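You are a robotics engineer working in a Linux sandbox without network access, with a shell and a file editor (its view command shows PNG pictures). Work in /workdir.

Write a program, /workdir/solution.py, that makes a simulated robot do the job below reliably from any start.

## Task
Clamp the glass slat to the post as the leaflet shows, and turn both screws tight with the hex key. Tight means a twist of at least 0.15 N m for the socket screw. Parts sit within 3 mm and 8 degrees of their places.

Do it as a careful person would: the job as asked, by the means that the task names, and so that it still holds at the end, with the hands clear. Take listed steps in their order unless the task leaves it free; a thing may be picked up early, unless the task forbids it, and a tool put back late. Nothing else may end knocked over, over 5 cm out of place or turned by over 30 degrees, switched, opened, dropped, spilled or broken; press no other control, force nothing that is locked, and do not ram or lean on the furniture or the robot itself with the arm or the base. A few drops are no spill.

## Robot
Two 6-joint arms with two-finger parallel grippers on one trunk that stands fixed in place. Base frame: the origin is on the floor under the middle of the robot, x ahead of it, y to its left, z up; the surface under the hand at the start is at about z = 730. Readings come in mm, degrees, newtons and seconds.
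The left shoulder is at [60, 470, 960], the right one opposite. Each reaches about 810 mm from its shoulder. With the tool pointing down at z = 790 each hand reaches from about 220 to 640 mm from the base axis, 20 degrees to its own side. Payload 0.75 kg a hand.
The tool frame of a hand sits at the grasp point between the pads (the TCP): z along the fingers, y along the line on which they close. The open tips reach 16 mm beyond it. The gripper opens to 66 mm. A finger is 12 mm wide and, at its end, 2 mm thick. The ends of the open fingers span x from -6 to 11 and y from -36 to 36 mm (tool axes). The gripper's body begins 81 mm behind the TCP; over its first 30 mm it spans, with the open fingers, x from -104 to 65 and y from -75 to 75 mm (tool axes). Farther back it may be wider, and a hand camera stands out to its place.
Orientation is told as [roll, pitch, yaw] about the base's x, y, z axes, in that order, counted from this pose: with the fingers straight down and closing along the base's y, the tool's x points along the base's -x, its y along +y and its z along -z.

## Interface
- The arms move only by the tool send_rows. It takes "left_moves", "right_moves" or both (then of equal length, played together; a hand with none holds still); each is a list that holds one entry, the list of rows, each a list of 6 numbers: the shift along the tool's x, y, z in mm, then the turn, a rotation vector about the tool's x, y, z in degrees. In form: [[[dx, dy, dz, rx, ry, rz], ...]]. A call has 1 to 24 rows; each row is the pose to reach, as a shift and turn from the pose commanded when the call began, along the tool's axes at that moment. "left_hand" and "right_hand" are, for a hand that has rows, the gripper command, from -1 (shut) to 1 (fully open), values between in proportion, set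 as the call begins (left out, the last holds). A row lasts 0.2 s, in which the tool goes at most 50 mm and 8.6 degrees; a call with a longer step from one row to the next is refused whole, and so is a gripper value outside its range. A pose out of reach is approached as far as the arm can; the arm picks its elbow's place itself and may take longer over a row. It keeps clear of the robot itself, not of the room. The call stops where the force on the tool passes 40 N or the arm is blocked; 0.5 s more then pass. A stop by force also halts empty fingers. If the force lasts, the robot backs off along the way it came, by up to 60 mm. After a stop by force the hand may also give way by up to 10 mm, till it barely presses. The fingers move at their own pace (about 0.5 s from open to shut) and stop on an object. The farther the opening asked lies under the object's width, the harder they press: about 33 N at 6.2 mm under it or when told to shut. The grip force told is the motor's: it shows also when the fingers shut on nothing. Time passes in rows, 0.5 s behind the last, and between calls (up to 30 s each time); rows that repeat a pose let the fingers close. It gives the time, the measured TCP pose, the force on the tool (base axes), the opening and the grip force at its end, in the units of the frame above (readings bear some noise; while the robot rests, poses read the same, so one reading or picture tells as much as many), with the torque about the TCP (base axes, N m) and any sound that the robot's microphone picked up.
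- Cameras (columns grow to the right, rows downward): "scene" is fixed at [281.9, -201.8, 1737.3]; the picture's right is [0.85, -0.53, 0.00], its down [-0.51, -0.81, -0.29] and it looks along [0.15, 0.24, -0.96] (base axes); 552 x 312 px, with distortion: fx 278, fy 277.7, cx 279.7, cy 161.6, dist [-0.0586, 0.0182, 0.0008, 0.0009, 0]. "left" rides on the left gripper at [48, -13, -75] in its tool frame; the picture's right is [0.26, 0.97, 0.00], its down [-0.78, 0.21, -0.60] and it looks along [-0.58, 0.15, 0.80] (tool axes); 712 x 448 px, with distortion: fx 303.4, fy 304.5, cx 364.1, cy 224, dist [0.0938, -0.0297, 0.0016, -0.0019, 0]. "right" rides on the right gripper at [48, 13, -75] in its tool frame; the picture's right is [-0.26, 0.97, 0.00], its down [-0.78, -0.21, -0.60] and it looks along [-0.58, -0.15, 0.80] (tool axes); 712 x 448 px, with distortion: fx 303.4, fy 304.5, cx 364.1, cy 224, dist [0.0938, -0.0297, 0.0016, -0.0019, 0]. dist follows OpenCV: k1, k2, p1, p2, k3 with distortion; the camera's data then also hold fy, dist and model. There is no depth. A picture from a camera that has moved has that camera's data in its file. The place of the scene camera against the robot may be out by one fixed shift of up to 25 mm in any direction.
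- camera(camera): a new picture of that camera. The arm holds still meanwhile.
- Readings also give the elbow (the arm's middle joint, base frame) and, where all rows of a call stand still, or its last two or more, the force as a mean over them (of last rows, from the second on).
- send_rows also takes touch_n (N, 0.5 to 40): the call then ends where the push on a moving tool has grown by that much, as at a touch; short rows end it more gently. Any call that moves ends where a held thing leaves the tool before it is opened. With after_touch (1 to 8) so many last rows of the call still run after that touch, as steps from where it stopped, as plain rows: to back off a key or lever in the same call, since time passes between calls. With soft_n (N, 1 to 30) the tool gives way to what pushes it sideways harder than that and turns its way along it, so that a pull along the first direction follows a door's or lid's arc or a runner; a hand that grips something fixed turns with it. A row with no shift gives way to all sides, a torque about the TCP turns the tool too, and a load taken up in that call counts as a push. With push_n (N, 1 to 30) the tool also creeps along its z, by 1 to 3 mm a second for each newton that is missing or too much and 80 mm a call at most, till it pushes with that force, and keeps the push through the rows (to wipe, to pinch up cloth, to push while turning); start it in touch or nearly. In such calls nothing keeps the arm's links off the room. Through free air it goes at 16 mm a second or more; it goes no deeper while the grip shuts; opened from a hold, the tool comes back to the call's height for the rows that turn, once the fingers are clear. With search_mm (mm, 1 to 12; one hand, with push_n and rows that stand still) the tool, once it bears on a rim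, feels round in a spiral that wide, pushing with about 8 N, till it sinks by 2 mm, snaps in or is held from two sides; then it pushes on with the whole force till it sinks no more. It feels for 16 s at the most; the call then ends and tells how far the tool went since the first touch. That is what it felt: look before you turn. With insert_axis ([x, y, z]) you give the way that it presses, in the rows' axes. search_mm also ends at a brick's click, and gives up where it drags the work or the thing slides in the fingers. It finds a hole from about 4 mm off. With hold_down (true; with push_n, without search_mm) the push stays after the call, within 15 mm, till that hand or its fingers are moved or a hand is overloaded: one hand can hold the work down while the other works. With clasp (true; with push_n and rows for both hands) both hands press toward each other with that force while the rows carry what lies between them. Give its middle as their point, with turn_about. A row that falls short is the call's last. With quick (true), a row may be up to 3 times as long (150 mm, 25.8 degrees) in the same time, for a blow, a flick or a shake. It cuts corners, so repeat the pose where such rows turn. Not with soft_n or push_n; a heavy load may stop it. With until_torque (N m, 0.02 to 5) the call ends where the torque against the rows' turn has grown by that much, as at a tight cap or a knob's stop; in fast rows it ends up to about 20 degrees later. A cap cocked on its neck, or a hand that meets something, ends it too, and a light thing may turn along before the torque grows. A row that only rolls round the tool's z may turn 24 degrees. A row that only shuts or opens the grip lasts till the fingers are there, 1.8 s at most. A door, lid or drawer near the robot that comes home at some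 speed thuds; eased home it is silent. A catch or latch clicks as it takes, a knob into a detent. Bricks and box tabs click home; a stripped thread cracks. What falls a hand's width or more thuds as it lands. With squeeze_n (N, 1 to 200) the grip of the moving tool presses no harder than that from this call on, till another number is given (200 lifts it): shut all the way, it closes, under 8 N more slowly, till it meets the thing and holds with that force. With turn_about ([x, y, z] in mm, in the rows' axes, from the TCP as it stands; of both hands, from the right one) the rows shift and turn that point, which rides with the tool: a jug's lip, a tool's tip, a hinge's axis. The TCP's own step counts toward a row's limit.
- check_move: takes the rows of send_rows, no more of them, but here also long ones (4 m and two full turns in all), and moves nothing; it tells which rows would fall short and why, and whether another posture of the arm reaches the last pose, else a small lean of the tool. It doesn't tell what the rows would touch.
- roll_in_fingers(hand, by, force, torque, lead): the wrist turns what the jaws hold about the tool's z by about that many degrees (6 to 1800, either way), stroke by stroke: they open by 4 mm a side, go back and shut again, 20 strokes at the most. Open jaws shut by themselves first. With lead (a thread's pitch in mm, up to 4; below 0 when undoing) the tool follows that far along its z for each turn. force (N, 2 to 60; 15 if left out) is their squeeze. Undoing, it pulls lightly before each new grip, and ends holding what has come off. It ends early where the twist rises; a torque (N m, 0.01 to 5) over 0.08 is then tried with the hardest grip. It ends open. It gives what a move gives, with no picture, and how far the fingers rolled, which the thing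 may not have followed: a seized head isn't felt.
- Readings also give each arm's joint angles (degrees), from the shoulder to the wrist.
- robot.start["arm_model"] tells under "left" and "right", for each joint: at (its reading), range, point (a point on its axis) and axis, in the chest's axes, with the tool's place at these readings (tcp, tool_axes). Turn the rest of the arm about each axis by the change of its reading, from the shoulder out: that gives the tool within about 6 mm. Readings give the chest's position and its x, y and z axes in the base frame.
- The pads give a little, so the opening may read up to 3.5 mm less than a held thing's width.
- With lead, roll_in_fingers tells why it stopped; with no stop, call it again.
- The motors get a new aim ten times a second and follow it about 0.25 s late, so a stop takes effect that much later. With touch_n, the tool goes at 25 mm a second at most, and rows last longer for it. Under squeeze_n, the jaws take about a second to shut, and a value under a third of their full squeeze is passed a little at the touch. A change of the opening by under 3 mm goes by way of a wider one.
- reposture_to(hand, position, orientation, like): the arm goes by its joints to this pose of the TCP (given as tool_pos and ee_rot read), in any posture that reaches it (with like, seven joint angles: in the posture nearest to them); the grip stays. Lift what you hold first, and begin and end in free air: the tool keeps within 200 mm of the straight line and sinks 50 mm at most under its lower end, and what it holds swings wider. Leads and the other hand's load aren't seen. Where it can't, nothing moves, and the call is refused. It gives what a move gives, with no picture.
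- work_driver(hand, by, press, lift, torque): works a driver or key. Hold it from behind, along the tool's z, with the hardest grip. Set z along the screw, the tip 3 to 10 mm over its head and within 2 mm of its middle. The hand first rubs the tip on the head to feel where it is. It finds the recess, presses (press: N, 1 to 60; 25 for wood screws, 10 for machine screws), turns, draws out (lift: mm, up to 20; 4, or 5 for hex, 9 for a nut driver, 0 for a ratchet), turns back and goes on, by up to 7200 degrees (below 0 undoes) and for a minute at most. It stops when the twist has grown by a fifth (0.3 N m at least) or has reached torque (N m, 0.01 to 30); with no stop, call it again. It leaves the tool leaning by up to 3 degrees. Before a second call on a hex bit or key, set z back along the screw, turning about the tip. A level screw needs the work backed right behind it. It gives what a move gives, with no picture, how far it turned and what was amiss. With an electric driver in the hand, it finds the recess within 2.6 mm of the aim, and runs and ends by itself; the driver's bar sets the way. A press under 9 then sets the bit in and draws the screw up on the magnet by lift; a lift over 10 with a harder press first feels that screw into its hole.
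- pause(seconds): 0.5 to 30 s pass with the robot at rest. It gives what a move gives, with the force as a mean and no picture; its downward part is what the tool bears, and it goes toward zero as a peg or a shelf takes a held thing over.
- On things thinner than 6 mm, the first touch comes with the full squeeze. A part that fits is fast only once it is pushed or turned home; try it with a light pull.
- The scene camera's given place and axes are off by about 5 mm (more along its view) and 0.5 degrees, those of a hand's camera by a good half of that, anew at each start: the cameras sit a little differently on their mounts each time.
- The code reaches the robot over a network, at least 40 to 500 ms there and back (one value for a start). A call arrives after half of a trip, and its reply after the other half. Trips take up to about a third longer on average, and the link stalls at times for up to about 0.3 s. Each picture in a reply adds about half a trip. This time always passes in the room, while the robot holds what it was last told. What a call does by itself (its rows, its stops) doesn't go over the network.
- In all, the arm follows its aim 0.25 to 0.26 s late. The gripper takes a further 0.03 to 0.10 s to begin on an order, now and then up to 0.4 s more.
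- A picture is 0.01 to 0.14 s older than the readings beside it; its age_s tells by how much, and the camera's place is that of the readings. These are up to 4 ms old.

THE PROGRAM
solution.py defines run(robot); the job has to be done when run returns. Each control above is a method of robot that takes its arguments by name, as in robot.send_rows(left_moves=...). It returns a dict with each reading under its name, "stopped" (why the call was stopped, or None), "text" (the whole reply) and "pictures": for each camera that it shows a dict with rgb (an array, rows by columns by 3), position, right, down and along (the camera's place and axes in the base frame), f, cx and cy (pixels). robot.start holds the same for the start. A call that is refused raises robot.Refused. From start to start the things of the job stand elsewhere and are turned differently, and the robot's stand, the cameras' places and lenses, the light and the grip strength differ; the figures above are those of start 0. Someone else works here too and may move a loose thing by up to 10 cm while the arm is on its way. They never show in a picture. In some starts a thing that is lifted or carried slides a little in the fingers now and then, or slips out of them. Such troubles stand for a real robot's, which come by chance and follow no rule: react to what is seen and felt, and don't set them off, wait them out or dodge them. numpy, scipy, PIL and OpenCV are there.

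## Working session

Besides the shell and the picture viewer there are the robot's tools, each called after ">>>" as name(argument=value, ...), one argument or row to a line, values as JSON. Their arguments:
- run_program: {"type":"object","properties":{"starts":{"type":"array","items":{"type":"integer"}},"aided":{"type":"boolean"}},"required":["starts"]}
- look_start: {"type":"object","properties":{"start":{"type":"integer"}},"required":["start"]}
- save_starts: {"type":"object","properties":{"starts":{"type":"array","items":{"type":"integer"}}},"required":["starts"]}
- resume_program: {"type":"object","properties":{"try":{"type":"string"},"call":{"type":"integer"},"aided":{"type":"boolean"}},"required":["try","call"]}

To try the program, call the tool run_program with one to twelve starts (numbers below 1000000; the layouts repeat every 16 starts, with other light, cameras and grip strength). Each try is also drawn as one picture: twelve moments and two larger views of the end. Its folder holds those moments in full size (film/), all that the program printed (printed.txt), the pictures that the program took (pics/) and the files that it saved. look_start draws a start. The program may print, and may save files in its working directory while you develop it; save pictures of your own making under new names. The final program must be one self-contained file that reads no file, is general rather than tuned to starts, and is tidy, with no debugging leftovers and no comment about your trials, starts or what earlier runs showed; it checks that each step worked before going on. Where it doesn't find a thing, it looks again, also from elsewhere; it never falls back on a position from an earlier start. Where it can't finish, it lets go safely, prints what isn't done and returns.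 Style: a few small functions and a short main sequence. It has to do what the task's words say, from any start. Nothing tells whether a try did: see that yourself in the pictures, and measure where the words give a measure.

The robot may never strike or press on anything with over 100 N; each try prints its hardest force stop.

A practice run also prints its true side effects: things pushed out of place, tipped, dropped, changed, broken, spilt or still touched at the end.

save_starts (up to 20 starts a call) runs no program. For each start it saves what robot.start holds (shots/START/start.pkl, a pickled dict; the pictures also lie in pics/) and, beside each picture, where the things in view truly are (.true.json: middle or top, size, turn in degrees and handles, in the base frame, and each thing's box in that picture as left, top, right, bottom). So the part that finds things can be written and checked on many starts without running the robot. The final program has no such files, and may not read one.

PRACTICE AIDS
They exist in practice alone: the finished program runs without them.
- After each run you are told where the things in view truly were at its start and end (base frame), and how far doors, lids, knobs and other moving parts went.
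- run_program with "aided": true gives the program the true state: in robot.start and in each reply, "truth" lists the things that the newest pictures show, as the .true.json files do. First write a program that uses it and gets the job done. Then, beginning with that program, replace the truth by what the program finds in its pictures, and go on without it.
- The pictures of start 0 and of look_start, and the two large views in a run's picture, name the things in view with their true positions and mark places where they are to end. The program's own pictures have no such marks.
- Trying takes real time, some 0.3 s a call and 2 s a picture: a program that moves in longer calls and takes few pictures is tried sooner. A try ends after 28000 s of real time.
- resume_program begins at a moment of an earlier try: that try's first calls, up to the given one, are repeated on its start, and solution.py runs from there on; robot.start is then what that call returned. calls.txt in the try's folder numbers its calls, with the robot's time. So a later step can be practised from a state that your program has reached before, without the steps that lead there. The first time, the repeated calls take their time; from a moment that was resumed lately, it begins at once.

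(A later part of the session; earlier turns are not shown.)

```bash
cd /workdir; wc -l src/*.py; cat src/a_geometry.py src/b_vision.py
```

```text
   61 src/a_geometry.py
  293 src/b_vision.py
  100 src/c_shapes.py
  212 src/d_arm.py
   15 src/devtools.py
  101 src/e_bench.py
  284 src/f_things.py
  295 src/g_handle.py
  132 src/h_board.py
  238 src/i_job.py
 1731 total
import copy
import re

import cv2
import numpy as np
from scipy.spatial.transform import Rotation

from devtools import dbg, snap, mark  #DBG
cv2.setNumThreads(1)
X, Y, Z = np.eye(3)


# ---------------------------------------------------------------- poses (4 x 4, mm)

def turn(axis, degrees):
    return cv2.Rodrigues(np.radians(np.asarray(axis, float) * degrees))[0]


def pose(position=(0, 0, 0), rotation=np.eye(3)):
    T = np.eye(4)
    T[:3, :3], T[:3, 3] = rotation, position
    return T


def flat(x, y, z, yaw=0.0):
    return pose((x, y, z), turn(Z, yaw))


def inv(T):
    return pose(-T[:3, :3].T @ T[:3, 3], T[:3, :3].T)


def carry(T, points):
    return np.asarray(points, float) @ T[:3, :3].T + T[:3, 3]


def unit(v):
    return v / (np.linalg.norm(v, axis=-1, keepdims=True) + 1e-12)


def yaw_of(T):
    return np.degrees(np.arctan2(T[1, 0], T[0, 0]))


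def tilt_of(T):
    return np.degrees(np.arccos(np.clip(T[2, 2], -1, 1)))


def wrap(degrees, period=360):
    return (degrees + period / 2) % period - period / 2


def twist(T, goal):
    """Shift (mm) and turn (degrees, about T's origin, in base axes) that lead from T to goal."""
    spin = Rotation.from_matrix(goal[:3, :3] @ T[:3, :3].T).as_rotvec(degrees=True)
    return np.r_[goal[:3, 3] - T[:3, 3], spin]


def moved(T, by):
    by = np.r_[by, 0, 0, 0]
    return pose(T[:3, 3] + by[:3], turn(by[3:6], 1) @ T[:3, :3])
from a_geometry import *


# ---------------------------------------------------------------- shapes and their fit to a picture

class Shape:
    """Sample points on the edges of a rigid thing, and the blocks that hide what lies behind it."""

    def __init__(self, spacing=3.0):
        self.spacing, self.blocks = spacing, []
        self.edges = np.zeros((0, 14))          # point, tangent, two face normals, rounding, weight

    def add(self, points, tangents, face_a, face_b, rounding=0.0, weight=1.0):
        n = len(points)
        columns = [np.broadcast_to(np.asarray(v, float), (n, 3)) for v in (points, tangents, face_a, face_b)]
        self.edges = np.vstack([self.edges, np.hstack(columns + [np.full((n, 2), (rounding, weight))])])
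        return self

    def line(self, a, b, face_a, face_b, rounding=0.0, weight=1.0, count=None):
        a, b = np.array(a, float), np.array(b, float)
        count = count or max(2, round(np.linalg.norm(b - a) / self.spacing))
        points = a + (b - a) * ((np.arange(count) + 0.5) / count)[:, None]
        return self.add(points, unit(b - a), face_a, face_b, rounding, weight)

    def box(self, low, high, rounding=0.0, weight=1.0):
        self.blocks.append((np.add(low, 0.3 * rounding), np.subtract(high, 0.3 * rounding)))
        ends = np.array([low, high], float) + [[rounding], [-rounding]]
        for k in range(3):
            i, j = (k + 1) % 3, (k + 2) % 3
            for u in (0, 1):
                for v in (0, 1):
                    a = np.zeros(3)
                    a[i], a[j], a[k] = ends[u, i], ends[v, j], ends[0, k]
                    b = a + np.eye(3)[k] * (ends[1, k] - ends[0, k])
                    self.line(a, b, np.eye(3)[i] * (2 * u - 1), np.eye(3)[j] * (2 * v - 1), rounding, weight)
        return self

    def ring(self, centre, radius, face=Z, outer=False, weight=1.0, count=20):
        """The rim of a hole, or with outer the end of a rod."""
        angle = np.arange(count) * 2 * np.pi / count
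        out = np.c_[np.cos(angle), np.sin(angle), np.zeros(count)]
        return self.add(centre + radius * out, np.cross(Z, out), face, out if outer else face, 0, weight)

    def rod(self, x, y, low, high, radius, weight=1.0):
        for side in (radius, -radius):
            self.line((x, y, low), (x, y, high), (0, 0, 0), (0, 0, 0), side, weight)
        return self

    def core(self, half, low, high):
        """A block without edges, inside a rod."""
        self.blocks.append((np.array([-half, -half, low]), np.array([half, half, high])))
        return self

    def done(self, *skin):
        """Finish the shape with some points that show its colour."""
        self.skin, self.points = np.array(skin, float), self.edges[:, :3]
        self.low, self.high = self.points.min(0), self.points.max(0)
        self.middle, self.radius = (self.low + self.high) / 2, np.linalg.norm(self.high - self.low) / 2
        return self

    def weigh(self, factor, where):
        """Count so much more, or less, on the edges whose points (x, y, z) pass the test."""
        self.edges[where(*self.edges[:, :3].T), 13] *= factor
        return self

    def gap(self, T, points):
        """How near the points come to the shape's footprint at T."""
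        return (abs(carry(inv(T), points) - self.middle) - (self.high - self.low) / 2)[:, :2].max(1).min()

    def holds(self, T, points, margin=0.0):
        """Whether any of the points is inside the shape at T, or within margin beside it."""
        points, margin = carry(inv(T), np.atleast_2d(points)), (margin, margin, 0)
        return any(((low - margin < points) & (points < high + margin)).all(1).any() for low, high in self.blocks)

    def outline(self, eye):
        """Points and tangents of the edges as they show from eye, and their weights (0: hidden)."""
        point, tangent, face_a, face_b = (self.edges[:, i:i + 3] for i in (0, 3, 6, 9))
        rounding, weight = self.edges[:, 12], self.edges[:, 13]
        view = unit(eye - point)
        a, b = (face_a * view).sum(1), (face_b * view).sum(1)
        rod = ~face_a.any(1)
        across, middle = unit(np.cross(tangent, view)), unit(face_a + face_b)
        across *= np.where((across * middle).sum(1) < 0, -1, 1)[:, None]
        crease = (a > 0) & (b > 0)
        point = point + rounding[:, None] * np.where(crease[:, None], middle, across)
        shown = rod | (np.maximum(a, b) > 0.05)
        return point, tangent, weight * shown * np.interp(crease * rounding, (0.5, 1.5, 3, 3.5), (1, 0.2, 0.2, 0)) * ~self.hides(eye, point)

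    def hides(self, eye, points, margin=-0.25):
        hidden = np.zeros(len(points), bool)
        step = 1 / (eye - points + 1e-9)
        for low, high in self.blocks:
            a, b = (low - margin - points) * step, (high + margin - points) * step
            enter, leave = np.minimum(a, b).max(1), np.maximum(a, b).min(1)
            hidden |= (enter < leave) & (leave > 0) & (enter < 1)
        return hidden


class View:
    """A picture, the pose of its camera, and which pixels show the room rather than the fingers."""

    def __init__(self, picture, camera=None):
        self.rgb = np.asarray(picture["rgb"], np.float32)
        self.focal = np.array([picture["f"], picture.get("fy", picture["f"])])
        self.centre = np.array([picture["cx"], picture["cy"]])
        self.dist = np.array(picture.get("dist", np.zeros(5)), float)
        axes = np.array([picture["right"], picture["down"], picture["along"]], float).T
        self.camera = pose(picture["position"], Rotation.from_matrix(axes).as_matrix()) if camera is None else camera
        self.free = np.ones(self.rgb.shape[:2], np.uint8)
        self.tone = cv2.GaussianBlur(60 * np.log(self.rgb + 25), (0, 0), 0.7)

    def tint(self, colour):
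        return colour(*np.moveaxis(self.rgb + 8, -1, 0)) & (self.free > 0)

    def only(self, mask):
        """The same view with no edges but those of the mask."""
        view = copy.copy(self)
        view.tone = cv2.GaussianBlur(np.float32(mask) * 60, (0, 0), 1.5)[..., None].repeat(2, 2)
        return view

    def without(self, others):
        """The same view, blind along the edges of the others (shape, pose)."""
        view = copy.copy(self)
        view.free = self.free.copy()
        for shape, T in others:
            _, pixels, normals, _ = self.edges_of(shape, T, [other for other in others if other[1] is not T])
            along = 5 * normals[:, ::-1] * (1, -1)
            cv2.polylines(view.free, np.int32(np.stack([pixels - along, pixels + along], 1).round()), False, 0, 4)
        return view

    def project(self, points):
        p = carry(inv(self.camera), points)
        xy = np.clip(p[..., :2] / np.maximum(p[..., 2:], 1), -1.7, 1.7)
        x, y = xy[..., 0], xy[..., 1]
        k1, k2, p1, p2, k3 = self.dist
        r = x * x + y * y
        gain = 1 + r * (k1 + r * (k2 + r * k3))
        bent = np.stack([x * gain + 2 * p1 * x * y + p2 * (r + 2 * x * x),
                         y * gain + p1 * (r + 2 * y * y) + 2 * p2 * x * y], -1)
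        return np.where((r < 2.5)[..., None] & (p[..., 2:] > 1), bent * self.focal + self.centre, -99)

    def rays(self, pixels):
        seen = (np.asarray(pixels, float).reshape(-1, 1, 2) - self.centre) / self.focal
        xy = cv2.undistortPoints(seen, np.eye(3), self.dist).reshape(-1, 2)
        return unit(np.c_[xy, np.ones(len(xy))] @ self.camera[:3, :3].T)

    def on_plane(self, pixels, z):
        eye, rays = self.camera[:3, 3], self.rays(pixels)
        return eye + rays * ((z - eye[2]) / np.minimum(rays[:, 2:], -0.05))

    def sample(self, image, pixels, mode=cv2.INTER_LINEAR):
        grid = np.asarray(pixels, np.float32)
        if len(grid) == 0:
            return np.zeros(0)
        found = cv2.remap(image, grid.reshape(len(grid), -1, 2), None, mode)
        return found.reshape(grid.shape[:-1] + image.shape[2:])

    def shows(self, pixels, border=4):
        inside = ((pixels > border) & (pixels < np.array(self.free.shape[::-1]) - 1 - border)).all(-1)
        return inside & (self.sample(self.free, pixels, cv2.INTER_NEAREST) > 0)

    def open_to(self, points, others, margin=0.3):
        """Which of the points none of the others (shape, pose) hides."""
        free = np.ones(len(points), bool)
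        for other, place in others:
            free &= ~other.hides(carry(inv(place), self.camera[:3, 3]), carry(inv(place), points), np.array([margin, margin, 0.3]))
        return free

    def edges_of(self, shape, T, others=(), through=False):
        """The shape's visible edge points in the room, their pixels, normals in the picture and weights."""
        points, tangents, weight = shape.outline(carry(inv(T), self.camera[:3, 3]))
        points, tangents = carry(T, points), tangents @ T[:3, :3].T
        pixels = self.project(points)
        along = self.project(points + 0.5 * tangents) - pixels
        keep = (weight > 0) & (self.shows(pixels) | through & (pixels[:, 0] != -99)) & (np.linalg.norm(along, axis=1) > 0.08)
        keep &= self.open_to(points, others)
        return points[keep], pixels[keep], unit(along[keep]) @ [[0, 1], [-1, 0]], weight[keep]

    def steps(self, pixels, normals, reach):
        """Offsets along the normals, and how sharply the picture changes across each (0 to 1)."""
        offsets = np.arange(-reach - 1, reach + 1.01, 0.5)
        line = pixels[:, None] + offsets[:, None] * normals[:, None]
        side = normals[:, None] @ [[0, 1.5], [-1.5, 0]]
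        tone = sum(self.sample(self.tone, line + k * side) for k in (-1, 0, 1)) / 3
        change = np.sqrt(((tone[:, 2:] - tone[:, :-2]) ** 2).mean(2))
        return offsets[1:-1], change * self.shows(line[:, 1:-1], 2)

    def match(self, pixels, normals, reach):
        """For each edge point, the offset to the likeliest edge of the picture, and its strength."""
        offsets, change = self.steps(pixels, normals, reach)
        left, mid, right = change[:, :-2], change[:, 1:-1], change[:, 2:]
        peak = (mid >= left) & (mid > right) & (left > 0) & (right > 0)
        strength = peak * mid ** 2 / (mid ** 2 + 6)
        best = (strength * mid ** 0.3 * np.exp(-(offsets[1:-1] / reach) ** 2)).argmax(1)
        at = np.arange(len(best)), best
        bend = np.minimum(left[at] - 2 * mid[at] + right[at], -1e-6)
        return offsets[1:-1][best] + np.clip(0.25 * (left[at] - right[at]) / bend, -0.3, 0.3), strength[at]

    def slopes(self, points, normals, origin):
        """How far each edge point moves along its normal per mm and per degree of a twist about origin."""
        here = self.project(points)
        shift = np.stack([((self.project(points + 0.1 * e) - here) * normals).sum(1) for e in (X, Y, Z)], 1) * 10
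        return np.c_[shift, np.radians(np.cross(points - origin, shift))]

    def fit(self, shape, guess, spread, others=(), reaches=(8, 6, 4, 3, 2, 2), start=None):
        """The pose near guess (spread: its covariance) that lays the shape on the picture's edges, and the
        share of its visible edges that are found."""
        prior = np.linalg.inv(spread + 1e-6 * np.eye(6))
        T = guess if start is None else start
        for reach in reaches:
            points, pixels, normals, weight = self.edges_of(shape, T, others)
            if len(points) < 8:
                return guess, 0.0
            offset, strength = self.match(pixels, normals, reach)
            slope, step = self.slopes(points, normals, T[:3, 3]), np.zeros(6)
            for scale in (0.6, 0.4, 0.25):
                trust = weight * strength / (1 + ((offset - slope @ step) / (scale * reach)) ** 2) ** 2 * 2 / reach
                step = np.linalg.solve(slope.T @ (trust[:, None] * slope) + prior,
                                       slope.T @ (trust * offset) + prior @ twist(T, guess))
            T = moved(T, step)
        hit = strength * (abs(offset - slope @ step) < 1.2)
        return T, (weight * hit).sum() / (weight.sum() + 3)

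    def best_fit(self, shape, guess, spread, starts, others=(), reaches=(8, 6, 4, 3, 2, 2)):
        return max((self.fit(shape, guess, spread, others, reaches, start) for start in starts), key=lambda fit: fit[1])

    def sweep(self, shape, T, others=(), reach=30):
        """T shifted across the view to where its outline best meets the picture's edges."""
        points, pixels, normals, weight = self.edges_of(shape, T, others)
        if len(points) < 8:
            return T
        offsets, change = self.steps(pixels, normals, 1.5 * reach)
        change = cv2.GaussianBlur(change ** 2 / (change ** 2 + 12), (0, 0), sigmaX=2.5, sigmaY=0.01)
        axis = np.arange(-reach, reach + 1, 1.5)
        shifts = np.stack(np.meshgrid(axis, axis), -1).reshape(-1, 2)
        column = np.clip(np.rint((shifts @ normals.T - offsets[0]) * 2).astype(int), 0, len(offsets) - 1)
        score = change[np.arange(len(points)), column] @ weight * (1 - 0.1 * (shifts ** 2).sum(1) / reach ** 2)
        middle = np.median(pixels, 0)
        a, b = self.rays([middle, middle + shifts[score.argmax()]])
        return moved(T, (b - a) * np.median(np.linalg.norm(points - self.camera[:3, 3], axis=1)))

    def creases(self, grain):
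        """How plain an edge is near each cell of grain pixels, for eight directions of its normal."""
        dx, dy = (cv2.Sobel(self.tone, cv2.CV_32F, *order, scale=1 / 8) for order in ((1, 0), (0, 1)))
        xx, yy, xy = (dx * dx).mean(2), (dy * dy).mean(2), (dx * dy).mean(2)
        angle, plain = np.arctan2(2 * xy, xx - yy) / 2, self.free * (xx + yy) / (xx + yy + 6)
        plain[[0, -1]] = plain[:, [0, -1]] = 0
        maps = [cv2.dilate(plain * np.cos(angle - k * np.pi / 8) ** 8, np.ones((grain + 1, grain + 1))) for k in range(8)]
        return np.array([cv2.blur(np.float32(one), (grain + 1, grain + 1))[::grain, ::grain] for one in maps])

    def scan(self, shape, rests, middle, reach, tint):
        """Rough poses of a shape that lies in one of the rests within reach of middle, the likeliest first."""
        grain = int(np.clip(shape.radius / 12, 2, 6))
        creases, tint, found = self.creases(grain), cv2.blur(np.float32(tint), (3, 3))[::grain, ::grain], []
        offsets = square(5 * grain + 15, 1.3 * grain)

        def cells(points):
            at = np.rint(self.project(points + offsets[:, None]) / grain).astype(int)
            return np.clip(at[..., 1], 0, len(tint) - 1), np.clip(at[..., 0], 0, tint.shape[1] - 1)

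        for spot in square(reach, 10 * grain + 30) + (*middle[:2], 0):
            origin = spot + (0, 0, rests[0][2, 3])
            if np.linalg.norm(origin - self.camera[:3, 3]) > 480 or (abs(self.project(origin) - self.centre) > self.centre + 30).any():
                continue
            for rest in rests:
                T = moved(rest, spot)
                colour = tint[cells(carry(T, shape.skin))].mean(1)
                if colour.max() < 0.2:
                    continue
                points, _, normals, weight = self.edges_of(shape, T, through=True)
                if len(points) > 8:
                    points, normals, weight = (v[::1 + len(v) // 70] for v in (points, normals, weight))
                    bins = np.rint(np.arctan2(normals[:, 1], normals[:, 0]) * 8 / np.pi).astype(int) % 8
                    score = creases[(bins, *cells(points))] @ weight / weight.sum() * (0.2 + colour)
                    found.append((score.max(), moved(T, offsets[score.argmax()])))
        return [T for _, T in sorted(found, key=lambda one: -one[0])]


def square(half, step):
    axis = np.arange(-(half // step), half // step + 1) * step
    return np.stack(np.meshgrid(axis, axis, 0.0), -1).reshape(-1, 3)


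def spread(*sigmas):
    return np.diag(np.square(np.array(sigmas, float)))


def swing(T, frame, *sigmas):
    """The covariance of T that comes of shifts along, and turns about, the axes of a frame."""
    lever = np.eye(6)
    lever[:3, 3:] = np.radians(np.cross(np.eye(3), T[:3, 3] - frame[:3, 3])).T
    lever = lever @ np.kron(np.eye(2), frame[:3, :3])
    return lever @ spread(*sigmas) @ lever.T
```

```bash
cd /workdir; cat src/c_shapes.py src/d_arm.py
```

```text
from b_vision import *

# ---------------------------------------------------------------- the things (x away from the robot as assembled)

TABLE, BOARD = 730.0, 742.0
CLAMPS = (-62, 62)                                          # along the post
HOLES = (45.3, 15.1, -15.1, -45.3)                          # along the rack


def jig_shape():
    shape = Shape(6).box((-85, -145, 0), (85, 145, 18), 2.2)
    shape.spacing = 4
    for side in (-1, 1):
        for x0, x1, y0, y1, top in ((-57.5, -44.5, 47.6, 76.5, 34), (10.4, 24.5, 92, 112, 29),
                                    (65.5, 79.6, 92, 112, 29), (31, 59, 115.7, 131.6, 29)):
            shape.box((x0, min(side * y0, side * y1), 18), (x1, max(side * y0, side * y1), top), weight=0.6)
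    return shape


def post_shape():
    shape = Shape(5).box((-20, -115, 0), (20, 115, 40), 1.9)
    shape.spacing = 3
    for y in CLAMPS:
        shape.box((-45.9, y - 21.9, 0), (-20, y + 21.9, 20), 0.3).box((-77.9, y - 21.9, 0), (-46, y + 21.9, 10), 0.3)
        shape.ring((-33, y, 20), 4.2).ring((-62, y, 10), 4.4)
    return shape


def finger_shape(width):
    shape = Shape()
    for side in (-1, 1):
        y = side * width / 2
        shape.line((8.5, y, 15.2), (-1.2, y, 15.2), X, X, count=8, weight=2)
        shape.line((-1.2, y, 15.2), (-19.2, y + side * 4.96, -35), X, X, count=25)
        shape.line((8.5, y + side * 2.3, 15.2), (16.1, y + side * 18.1, -22), X, X, count=25)
    return shape


FINGER_HULLS = [np.array(corners, float) for corners in (
    [(8.5, 0, 15.2), (8.5, 2.3, 15.2), (-1.2, 0, 15.2), (-1.2, 2.3, 15.2), (-19.2, 5, -35), (-27, 7, -57),
     (20, 25, -40), (20, 7, -40), (10, 8, -57)],
    [(22, 6, -42), (22, 27, -42), (25, 6, -50), (25, 27, -50), (25, 6, -58), (25, 27, -58), (20, 6, -64),
     (20, 27, -64), (20, 7, -38), (20, 27, -38), (0, 8, -60)])]
JIG = jig_shape().done(*[(x, y, 18) for x in (-72, -20) for y in (-125, -30, 30, 125)])
POST = post_shape().done((0, -90, 40), (0, 0, 40), (0, 90, 40), (-60, -50, 10), (-60, 50, 10))
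PLATE = Shape(6).box((-85, -145, 0), (85, 145, 18), 2.2)
COVER = (Shape(2.5).box((-13, -22, 0), (12, 22, 20), 0.3).box((-45, -22, 9.7), (-13, 22, 20), 0.3)
         .box((-44, -20, 4.3), (-14, 20, 9.7), weight=0.7).ring((0, 0, 20), 4.45, weight=2)
         .weigh(0.15, lambda x, y, z: (abs(x + 13) < 0.5) & (z > 9.5)).done((0, -14, 20), (0, 14, 20), (-30, -12, 20), (-30, 12, 20)))
PAD = (Shape(2.5).box((-14.82, -19.82, 0.1), (14.82, 19.82, 5.9)).ring((0, 0, 5.9), 4.8)
       .done((-9, -13, 6), (9, -13, 6), (-9, 13, 6), (9, 13, 6)))
GLASS = (Shape(4).box((-29, -105, 0), (29, 105, 8)).ring((14.5, -62, 8), 5, weight=2).ring((14.5, 62, 8), 5, weight=2)
         .done(*[(x, y, 8) for x in (-20, 20) for y in (-95, -30, 30, 95)]))
PIN = (Shape(1.5).rod(0, 0, 1.2, 23.8, 3.9).ring((0, 0, 25), 2.85, outer=True, count=12).ring((0, 0, 1), 3.9, -Z, True)
       .core(2.6, 1.5, 24.5).done(*[(0, 0, z) for z in (4, 10, 16, 22)]))
SCREW = (Shape(1.5).rod(0, 0, 1, 26, 3.9).rod(0, 0, 26, 34, 6.4).ring((0, 0, 34), 6.3, outer=True)
         .ring((0, 0, 0.8), 3.8, -Z, True).core(2.6, 1.5, 26.3).core(5.6, 26.3, 33.7)
         .done((0, 0, 4), (0, 0, 12), (0, 0, 20), (3, 3, 30), (-3, -3, 30)))
KEY = (Shape(2.5).box((-9, -38, 90), (9, 38, 108), 5.5).rod(0, 0, 0, 90, 3.2).weigh(5, lambda x, y, z: abs(y) > 32.2)
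       .done((0, -28, 99), (0, 0, 99), (0, 28, 99)))
STAND = Shape(3).box((-18, -18, 0), (18, 18, 45)).done((-10, -10, 45), (10, 10, 45), (0, 0, 20))
RIDGE = Shape(2).box((-3.9, -17.8, 0), (3.9, 17.8, 4)).done((0, -10, 4), (0, 0, 4), (0, 10, 4))
RACK = Shape(4).box((-14, -65, 0), (14, 65, 11))
for hole in HOLES:
    RACK.ring((0, hole, 11), 4.5, count=12)
RACK.done((0, -58, 11), (0, -30, 11), (0, 0, 11), (0, 30, 11), (0, 58, 11))
RESTS = (Shape(4).box((-201, 195, 0), (-189, 235, 12)).box((-61, 195, 0), (-49, 235, 12))       # of the glass and the pads
         .box((-204, 301, 0), (-186, 329, 7.9)).box((-134, 301, 0), (-116, 329, 7.9)).done((0, 0, 0)))
SLAB = Shape(5).box((-270, -430, -12), (130, 430, 0))
LYING = {PIN: (pose((0, 0, 4), turn(Y, -90)), [(-18, 0, 8), (-12.5, 0, 8)]),       # fallen over: pose, grips (x, yaw, width)
         SCREW: (pose((0, 0, 3.3), turn(Y, -83)), [(-26.3, 0, 13), (-13, 0, 8)]),
         KEY: (pose((0, 0, 3), turn(Y, -86.5)), [(-56, 0, 6.5), (-99, 90, 18)])}


def is_orange(red, green, blue):
    return (red > 1.85 * green) & (red > 2 * blue)


def is_reddish(red, green, blue):
    return red > 1.45 * green


def is_yellow(red, green, blue):
    return (green > 1.65 * blue) & (green > 0.66 * red)


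def is_wood(red, green, blue):
    return (red > 1.4 * blue) & (red < 1.7 * green)


def is_green(red, green, blue):
    return green > 1.12 * red


def is_dark(red, green, blue):
    return (np.maximum(red, green) < 80) & (red < 1.4 * blue)


def is_grey(red, green, blue):
    return (red < 1.5 * blue) & (green < 1.15 * red)
from c_shapes import *

# ---------------------------------------------------------------- an arm (joint angles in degrees)

UPPER, FORE, HAND, BEND = 305.85, 300.0, 199.7, 11.227
DOWN = np.diag([-1.0, 1, -1])
TIP = np.array([3.2, 0, 15.2])                              # between the ends of the fingers, in tool axes
SAG = np.array([0, 0.3, 0.13, 0.68, 0.27, 0]) / 100         # per mm that the hand's weight acts beside a joint
PLAY = np.array([0.18, 0.11, 0.53, 0.16, 0.3, 0.24])        # by which a joint trails its aim
GIVE = np.array([0.03, 0.03, 0.02, 0.05, 0.05, 0]) / 100    # the same for each newton of a load
SHOULDER, ROLL = np.eye(6)[[1, 5]]


class Trouble(Exception):
    """The job cannot go on."""


class Mishap(Trouble):
    """A step went wrong in a way that a fresh try may mend."""


def chain(q):
    """The tool's pose from the shoulder, the joints' axes, and a point on each."""
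    base = turn(Z, q[0])
    elbow = base @ turn(Y, q[1] + BEND) @ (0, 0, UPPER)
    fore = base @ turn(Y, q[1] + q[2] - 90)
    wrist = elbow + FORE * fore[:, 0]
    hand = fore @ turn(X, q[3]) @ turn(Y, q[4])
    tool = pose(wrist + HAND * hand[:, 0], hand @ turn(X, q[5]) @ turn(Y, 90))
    axes = np.array([Z, base[:, 1], base[:, 1], fore[:, 0], hand[:, 1], hand[:, 0]])
    return tool, axes, np.array([0 * Z, 0 * Z, elbow, wrist, wrist, wrist])


def joints(T, reach=604.0):
    x, y, z = wrist = T[:3, 3] - HAND * T[:3, 2]
    span = min(np.linalg.norm(wrist), reach)
    base = np.degrees(np.arctan2(y, x))
    rise = np.arctan2(np.hypot(x, y), z) - np.arccos((UPPER ** 2 + span ** 2 - FORE ** 2) / (2 * UPPER * span))
    fold = np.arccos((span ** 2 - UPPER ** 2 - FORE ** 2) / (2 * UPPER * FORE))
    hand = (turn(Z, base) @ turn(Y, np.degrees(rise + fold) - 90)).T @ T[:3, :3] @ turn(Y, -90)
    wrist_angles = (np.arctan2(hand[1, 0], -hand[2, 0]), np.arccos(np.clip(hand[0, 0], -1, 1)),
                    np.arctan2(hand[0, 1], hand[0, 2]))
    return np.r_[base, np.degrees(rise) - BEND, np.degrees(fold) + BEND, np.degrees(wrist_angles)]


def sag_and_play(q, load):
    tool, axes, points = chain(q)
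    lever, torque = ((axes * np.cross(carry(tool, (0, 0, z)) - points, -force)).sum(1) for z, force in ((-90, Z), (10, load)))
    return SAG * lever + GIVE * torque, PLAY + SHOULDER * 0.0022 * abs(lever) + 0.25 * GIVE * abs(torque)


def hand_at(point, yaw, lean=0.0, spot=TIP):
    """The tool pose with its spot at point; at yaw 0 it closes along y and leans its fingers toward +x."""
    rotation = turn(Z, yaw) @ turn(Y, -lean) @ DOWN
    return pose(np.asarray(point) - rotation @ spot, rotation)


class Arm:
    def __init__(self, robot, side):
        self.robot, self.side, self.sign = robot, side, 1 if side == "left" else -1
        self.shoulder = np.array([60.0, 470 * self.sign, 960])
        self.error = np.zeros(9)                            # joint offsets and a shift: from readings to the room
        self.heading = np.zeros(6)                          # the way each joint last went, -1 to 1
        self.load = 0 * Z                                   # the force that the hand exerts (N)
        self.cargo, self.held, self.span = None, None, 0    # what it holds, its pose in the hand, its width
        self.read(robot.start)
        self.anchor()
        mount = pose((48, -13 * self.sign, -75), turn(Z, -90 - 14.84 * self.sign) @ turn(X, 36.62) @ turn(Z, 180))
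        view, fingers = View(robot.start["pictures"][side], mount), finger_shape(self.width)
        starts = [view.sweep(fingers, pose(depth * mount[:3, 2])) for depth in range(-9, 10, 3)]
        self.mount = inv(view.best_fit(fingers, pose(), spread(3, 3, 3, 0.3, 0.3, 0.3), starts)[0]) @ mount

    def read(self, reply):
        rotation = Rotation.from_euler("xyz", reply[self.side + "_ee_rot"], degrees=True).as_matrix() @ DOWN
        self.q = joints(pose(reply[self.side + "_tool_pos"] - self.shoulder, rotation))
        self.width, self.squeeze = reply[self.side + "_width"], reply[self.side + "_grasp_force"]
        self.force, self.torque = np.array(reply[self.side + "_force"]), reply[self.side + "_moment"][2]
        if self.cargo:
            self.cargo.place = self.tool @ self.held

    def hold(self, thing, T):
        """Note that the thing is in the hand, and now at T."""
        self.cargo, self.held, thing.place = thing, inv(self.tool) @ T, T

    def anchor(self):
        """Reckon the motors' aim anew from where the arm stands."""
        sag, play = sag_and_play(self.q, self.load)
        self.aim = self.q - sag + play * self.heading

    def place(self, q):
        return moved(chain(q + self.error[:6])[0], self.shoulder + self.error[6:])

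    def solve(self, T):
        return joints(moved(T, -self.shoulder - self.error[6:]), 597) - self.error[:6]

    @property
    def tool(self):
        return self.place(self.q)

    def strain(self, T):
        """Above 0 where the pose is out of reach, and the lower the more at ease the arm is there."""
        q = self.solve(T)
        span = np.linalg.norm(T[:3, 3] - HAND * T[:3, 2] - self.shoulder - self.error[6:])
        palm = carry(chain(q)[0], (0, 0, -90)) + self.shoulder
        trunk = min(222 + 28 * min(1, 1.5 * abs(T[0, 1])) - palm[0], 680 - abs(palm[1]))
        return max(span - 592, 230 - span, trunk, 2 * (abs(q[5]) - 163), 2 * (18 - q[4]), 2 * (q[4] - 118), abs(q[3]) - 85)

    def route(self, *goals, pace=45.0):
        """The motors' aims that take the tool through the goals on straight lines."""
        q, aims = self.q, []
        for goal in goals:
            first, last, start = q, self.solve(goal), self.place(q)
            way = twist(start, goal)[:3]
            count = int(max(np.linalg.norm(way) / pace, np.linalg.norm(last - first) / 9)) + 1
            for share in np.arange(1, count + 1) / count:
                before = q
                q = self.solve(pose(start[:3, 3] + share * way, self.place(first + share * (last - first))[:3, :3]))
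                self.heading = np.clip(self.heading + (q - before) / 0.2, -1, 1)
                sag, play = sag_and_play(q, self.load)
                aims.append(q - sag + play * self.heading)
        return aims

    def send(self, aims=(), opening=None, **options):
        drive({self: list(aims) or [self.aim]}, {self: opening}, **options)

    def move(self, *goals, pace=45.0, opening=None):
        self.send(self.route(*goals, pace=pace), opening)
        self.anchor()

    def shift(self, change, rows=4):
        """Turn the joints evenly by a small change, their play taken up on the way."""
        heading = np.clip(self.heading + change / 0.12, -1, 1)
        change = change + 0.8 * sag_and_play(self.q, self.load)[1] * (heading - self.heading)
        self.heading = heading
        self.send([self.aim + change * (row + 1) / rows for row in range(rows)])

    def roll(self, angle, pace=22, **options):
        """Turn the last joint alone to this angle."""
        change = angle - self.aim[5]
        rows = int(abs(change) / pace) + 1
        self.heading[5] = np.sign(change)
        self.send([self.aim + ROLL * change * (row + 1) / rows for row in range(rows)], **options)

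    def slacken(self):
        """Note that the motors aim at the very pose in which the arm stands."""
        self.heading = np.clip(np.divide(*sag_and_play(self.q, self.load)), -1, 1)
        self.aim = self.q

    def slopes(self, q, point):
        """The twist of the tool about a point in the room for a degree of each joint."""
        _, axes, points = chain(q + self.error[:6])
        return np.c_[np.radians(np.cross(axes, point - self.shoulder - self.error[6:] - points)), axes].T

    def miss(self, goal, spot=TIP):
        return twist(self.tool @ pose(spot), goal @ pose(spot))

    def correction(self, goal, spot, leeway):
        """The small joint change that best brings the tool to goal, reversing as few joints as it can."""
        slopes, miss = self.slopes(self.q, carry(self.tool, spot)) / leeway[:, None], self.miss(goal, spot) / leeway
        cost = np.full(6, 0.3)
        for _ in range(3):
            change = np.linalg.solve(slopes.T @ slopes + np.diag(cost), slopes.T @ miss)
            cost = 0.2 + sag_and_play(self.q, self.load)[1] * (1.3 - self.heading * np.sign(change)) / (abs(change) + 0.03)
        return change

    def grip(self, opening, **options):
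        self.send([self.aim] * 3, opening, **options)

    def look(self):
        """A view from the hand's camera, with the fingers marked as hiding the room."""
        view = View(self.robot.camera(camera=self.side)["pictures"][self.side], self.mount)
        for side in (-1, 1):
            for hull in FINGER_HULLS:
                corners = carry(inv(self.mount), (hull + (0, self.width / 2, 0)) * (1, side, 1))
                xy = corners[:, :2] / corners[:, 2:]
                pixels = xy * (1 + 0.07 * np.minimum((xy ** 2).sum(1, keepdims=True), 1)) * view.focal + view.centre
                cv2.fillConvexPoly(view.free, cv2.convexHull(np.int32(pixels.round())), 0)
        view.free = cv2.erode(view.free, np.ones((5, 5), np.uint8))
        view.camera = self.tool @ self.mount
        return view


def drive(routes, openings=None, pace=48, **options):
    """Play the routes of one or both arms together, in rows as short as the robot asks for."""
    count = max(map(len, routes.values()))
    paths = {arm: [arm.aim, *aims, *[aims[-1]] * (count - len(aims))] for arm, aims in routes.items()}
    rows = []
    for i in range(count):
        steps = [twist(chain(path[i])[0], chain(path[i + 1])[0]) for path in paths.values()]
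        most = 8.2 if any((path[i] - path[i + 1])[:5].any() for path in paths.values()) else 23
        parts = int(max(max(np.linalg.norm(step[:3]) / pace, np.linalg.norm(step[3:]) / most) for step in steps)) + 1
        rows += [{arm: path[i] + (path[i + 1] - path[i]) * (k + 1) / parts for arm, path in paths.items()}
                 for k in range(parts)]
    for first in range(0, len(rows), 24):
        batch, call = rows[first:first + 24], dict(options)
        for arm in routes:
            start = inv(chain(arm.aim)[0])
            call[arm.side + "_moves"] = [[twist(pose(), start @ chain(row[arm])[0]).tolist() for row in batch]]
            if (openings or {}).get(arm) is not None:
                call[arm.side + "_hand"] = float(np.clip(openings[arm] / 33 - 1, -1, 1))
        reply = arm.robot.send_rows(**call)
        short = max(map(float, re.findall(r"short by ([\d.]+) mm", reply["text"])), default=0)
        stop = reply["stopped"] or (short > 8 and "a pose was out of reach")
        for arm in (arm, arm.other):
            arm.aim = batch[-1].get(arm, arm.aim)
            if arm in routes or stop:
                arm.read(reply)
            if stop:
                arm.slacken()
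                arm.anchor()
        if stop:
            raise Mishap(stop)
```

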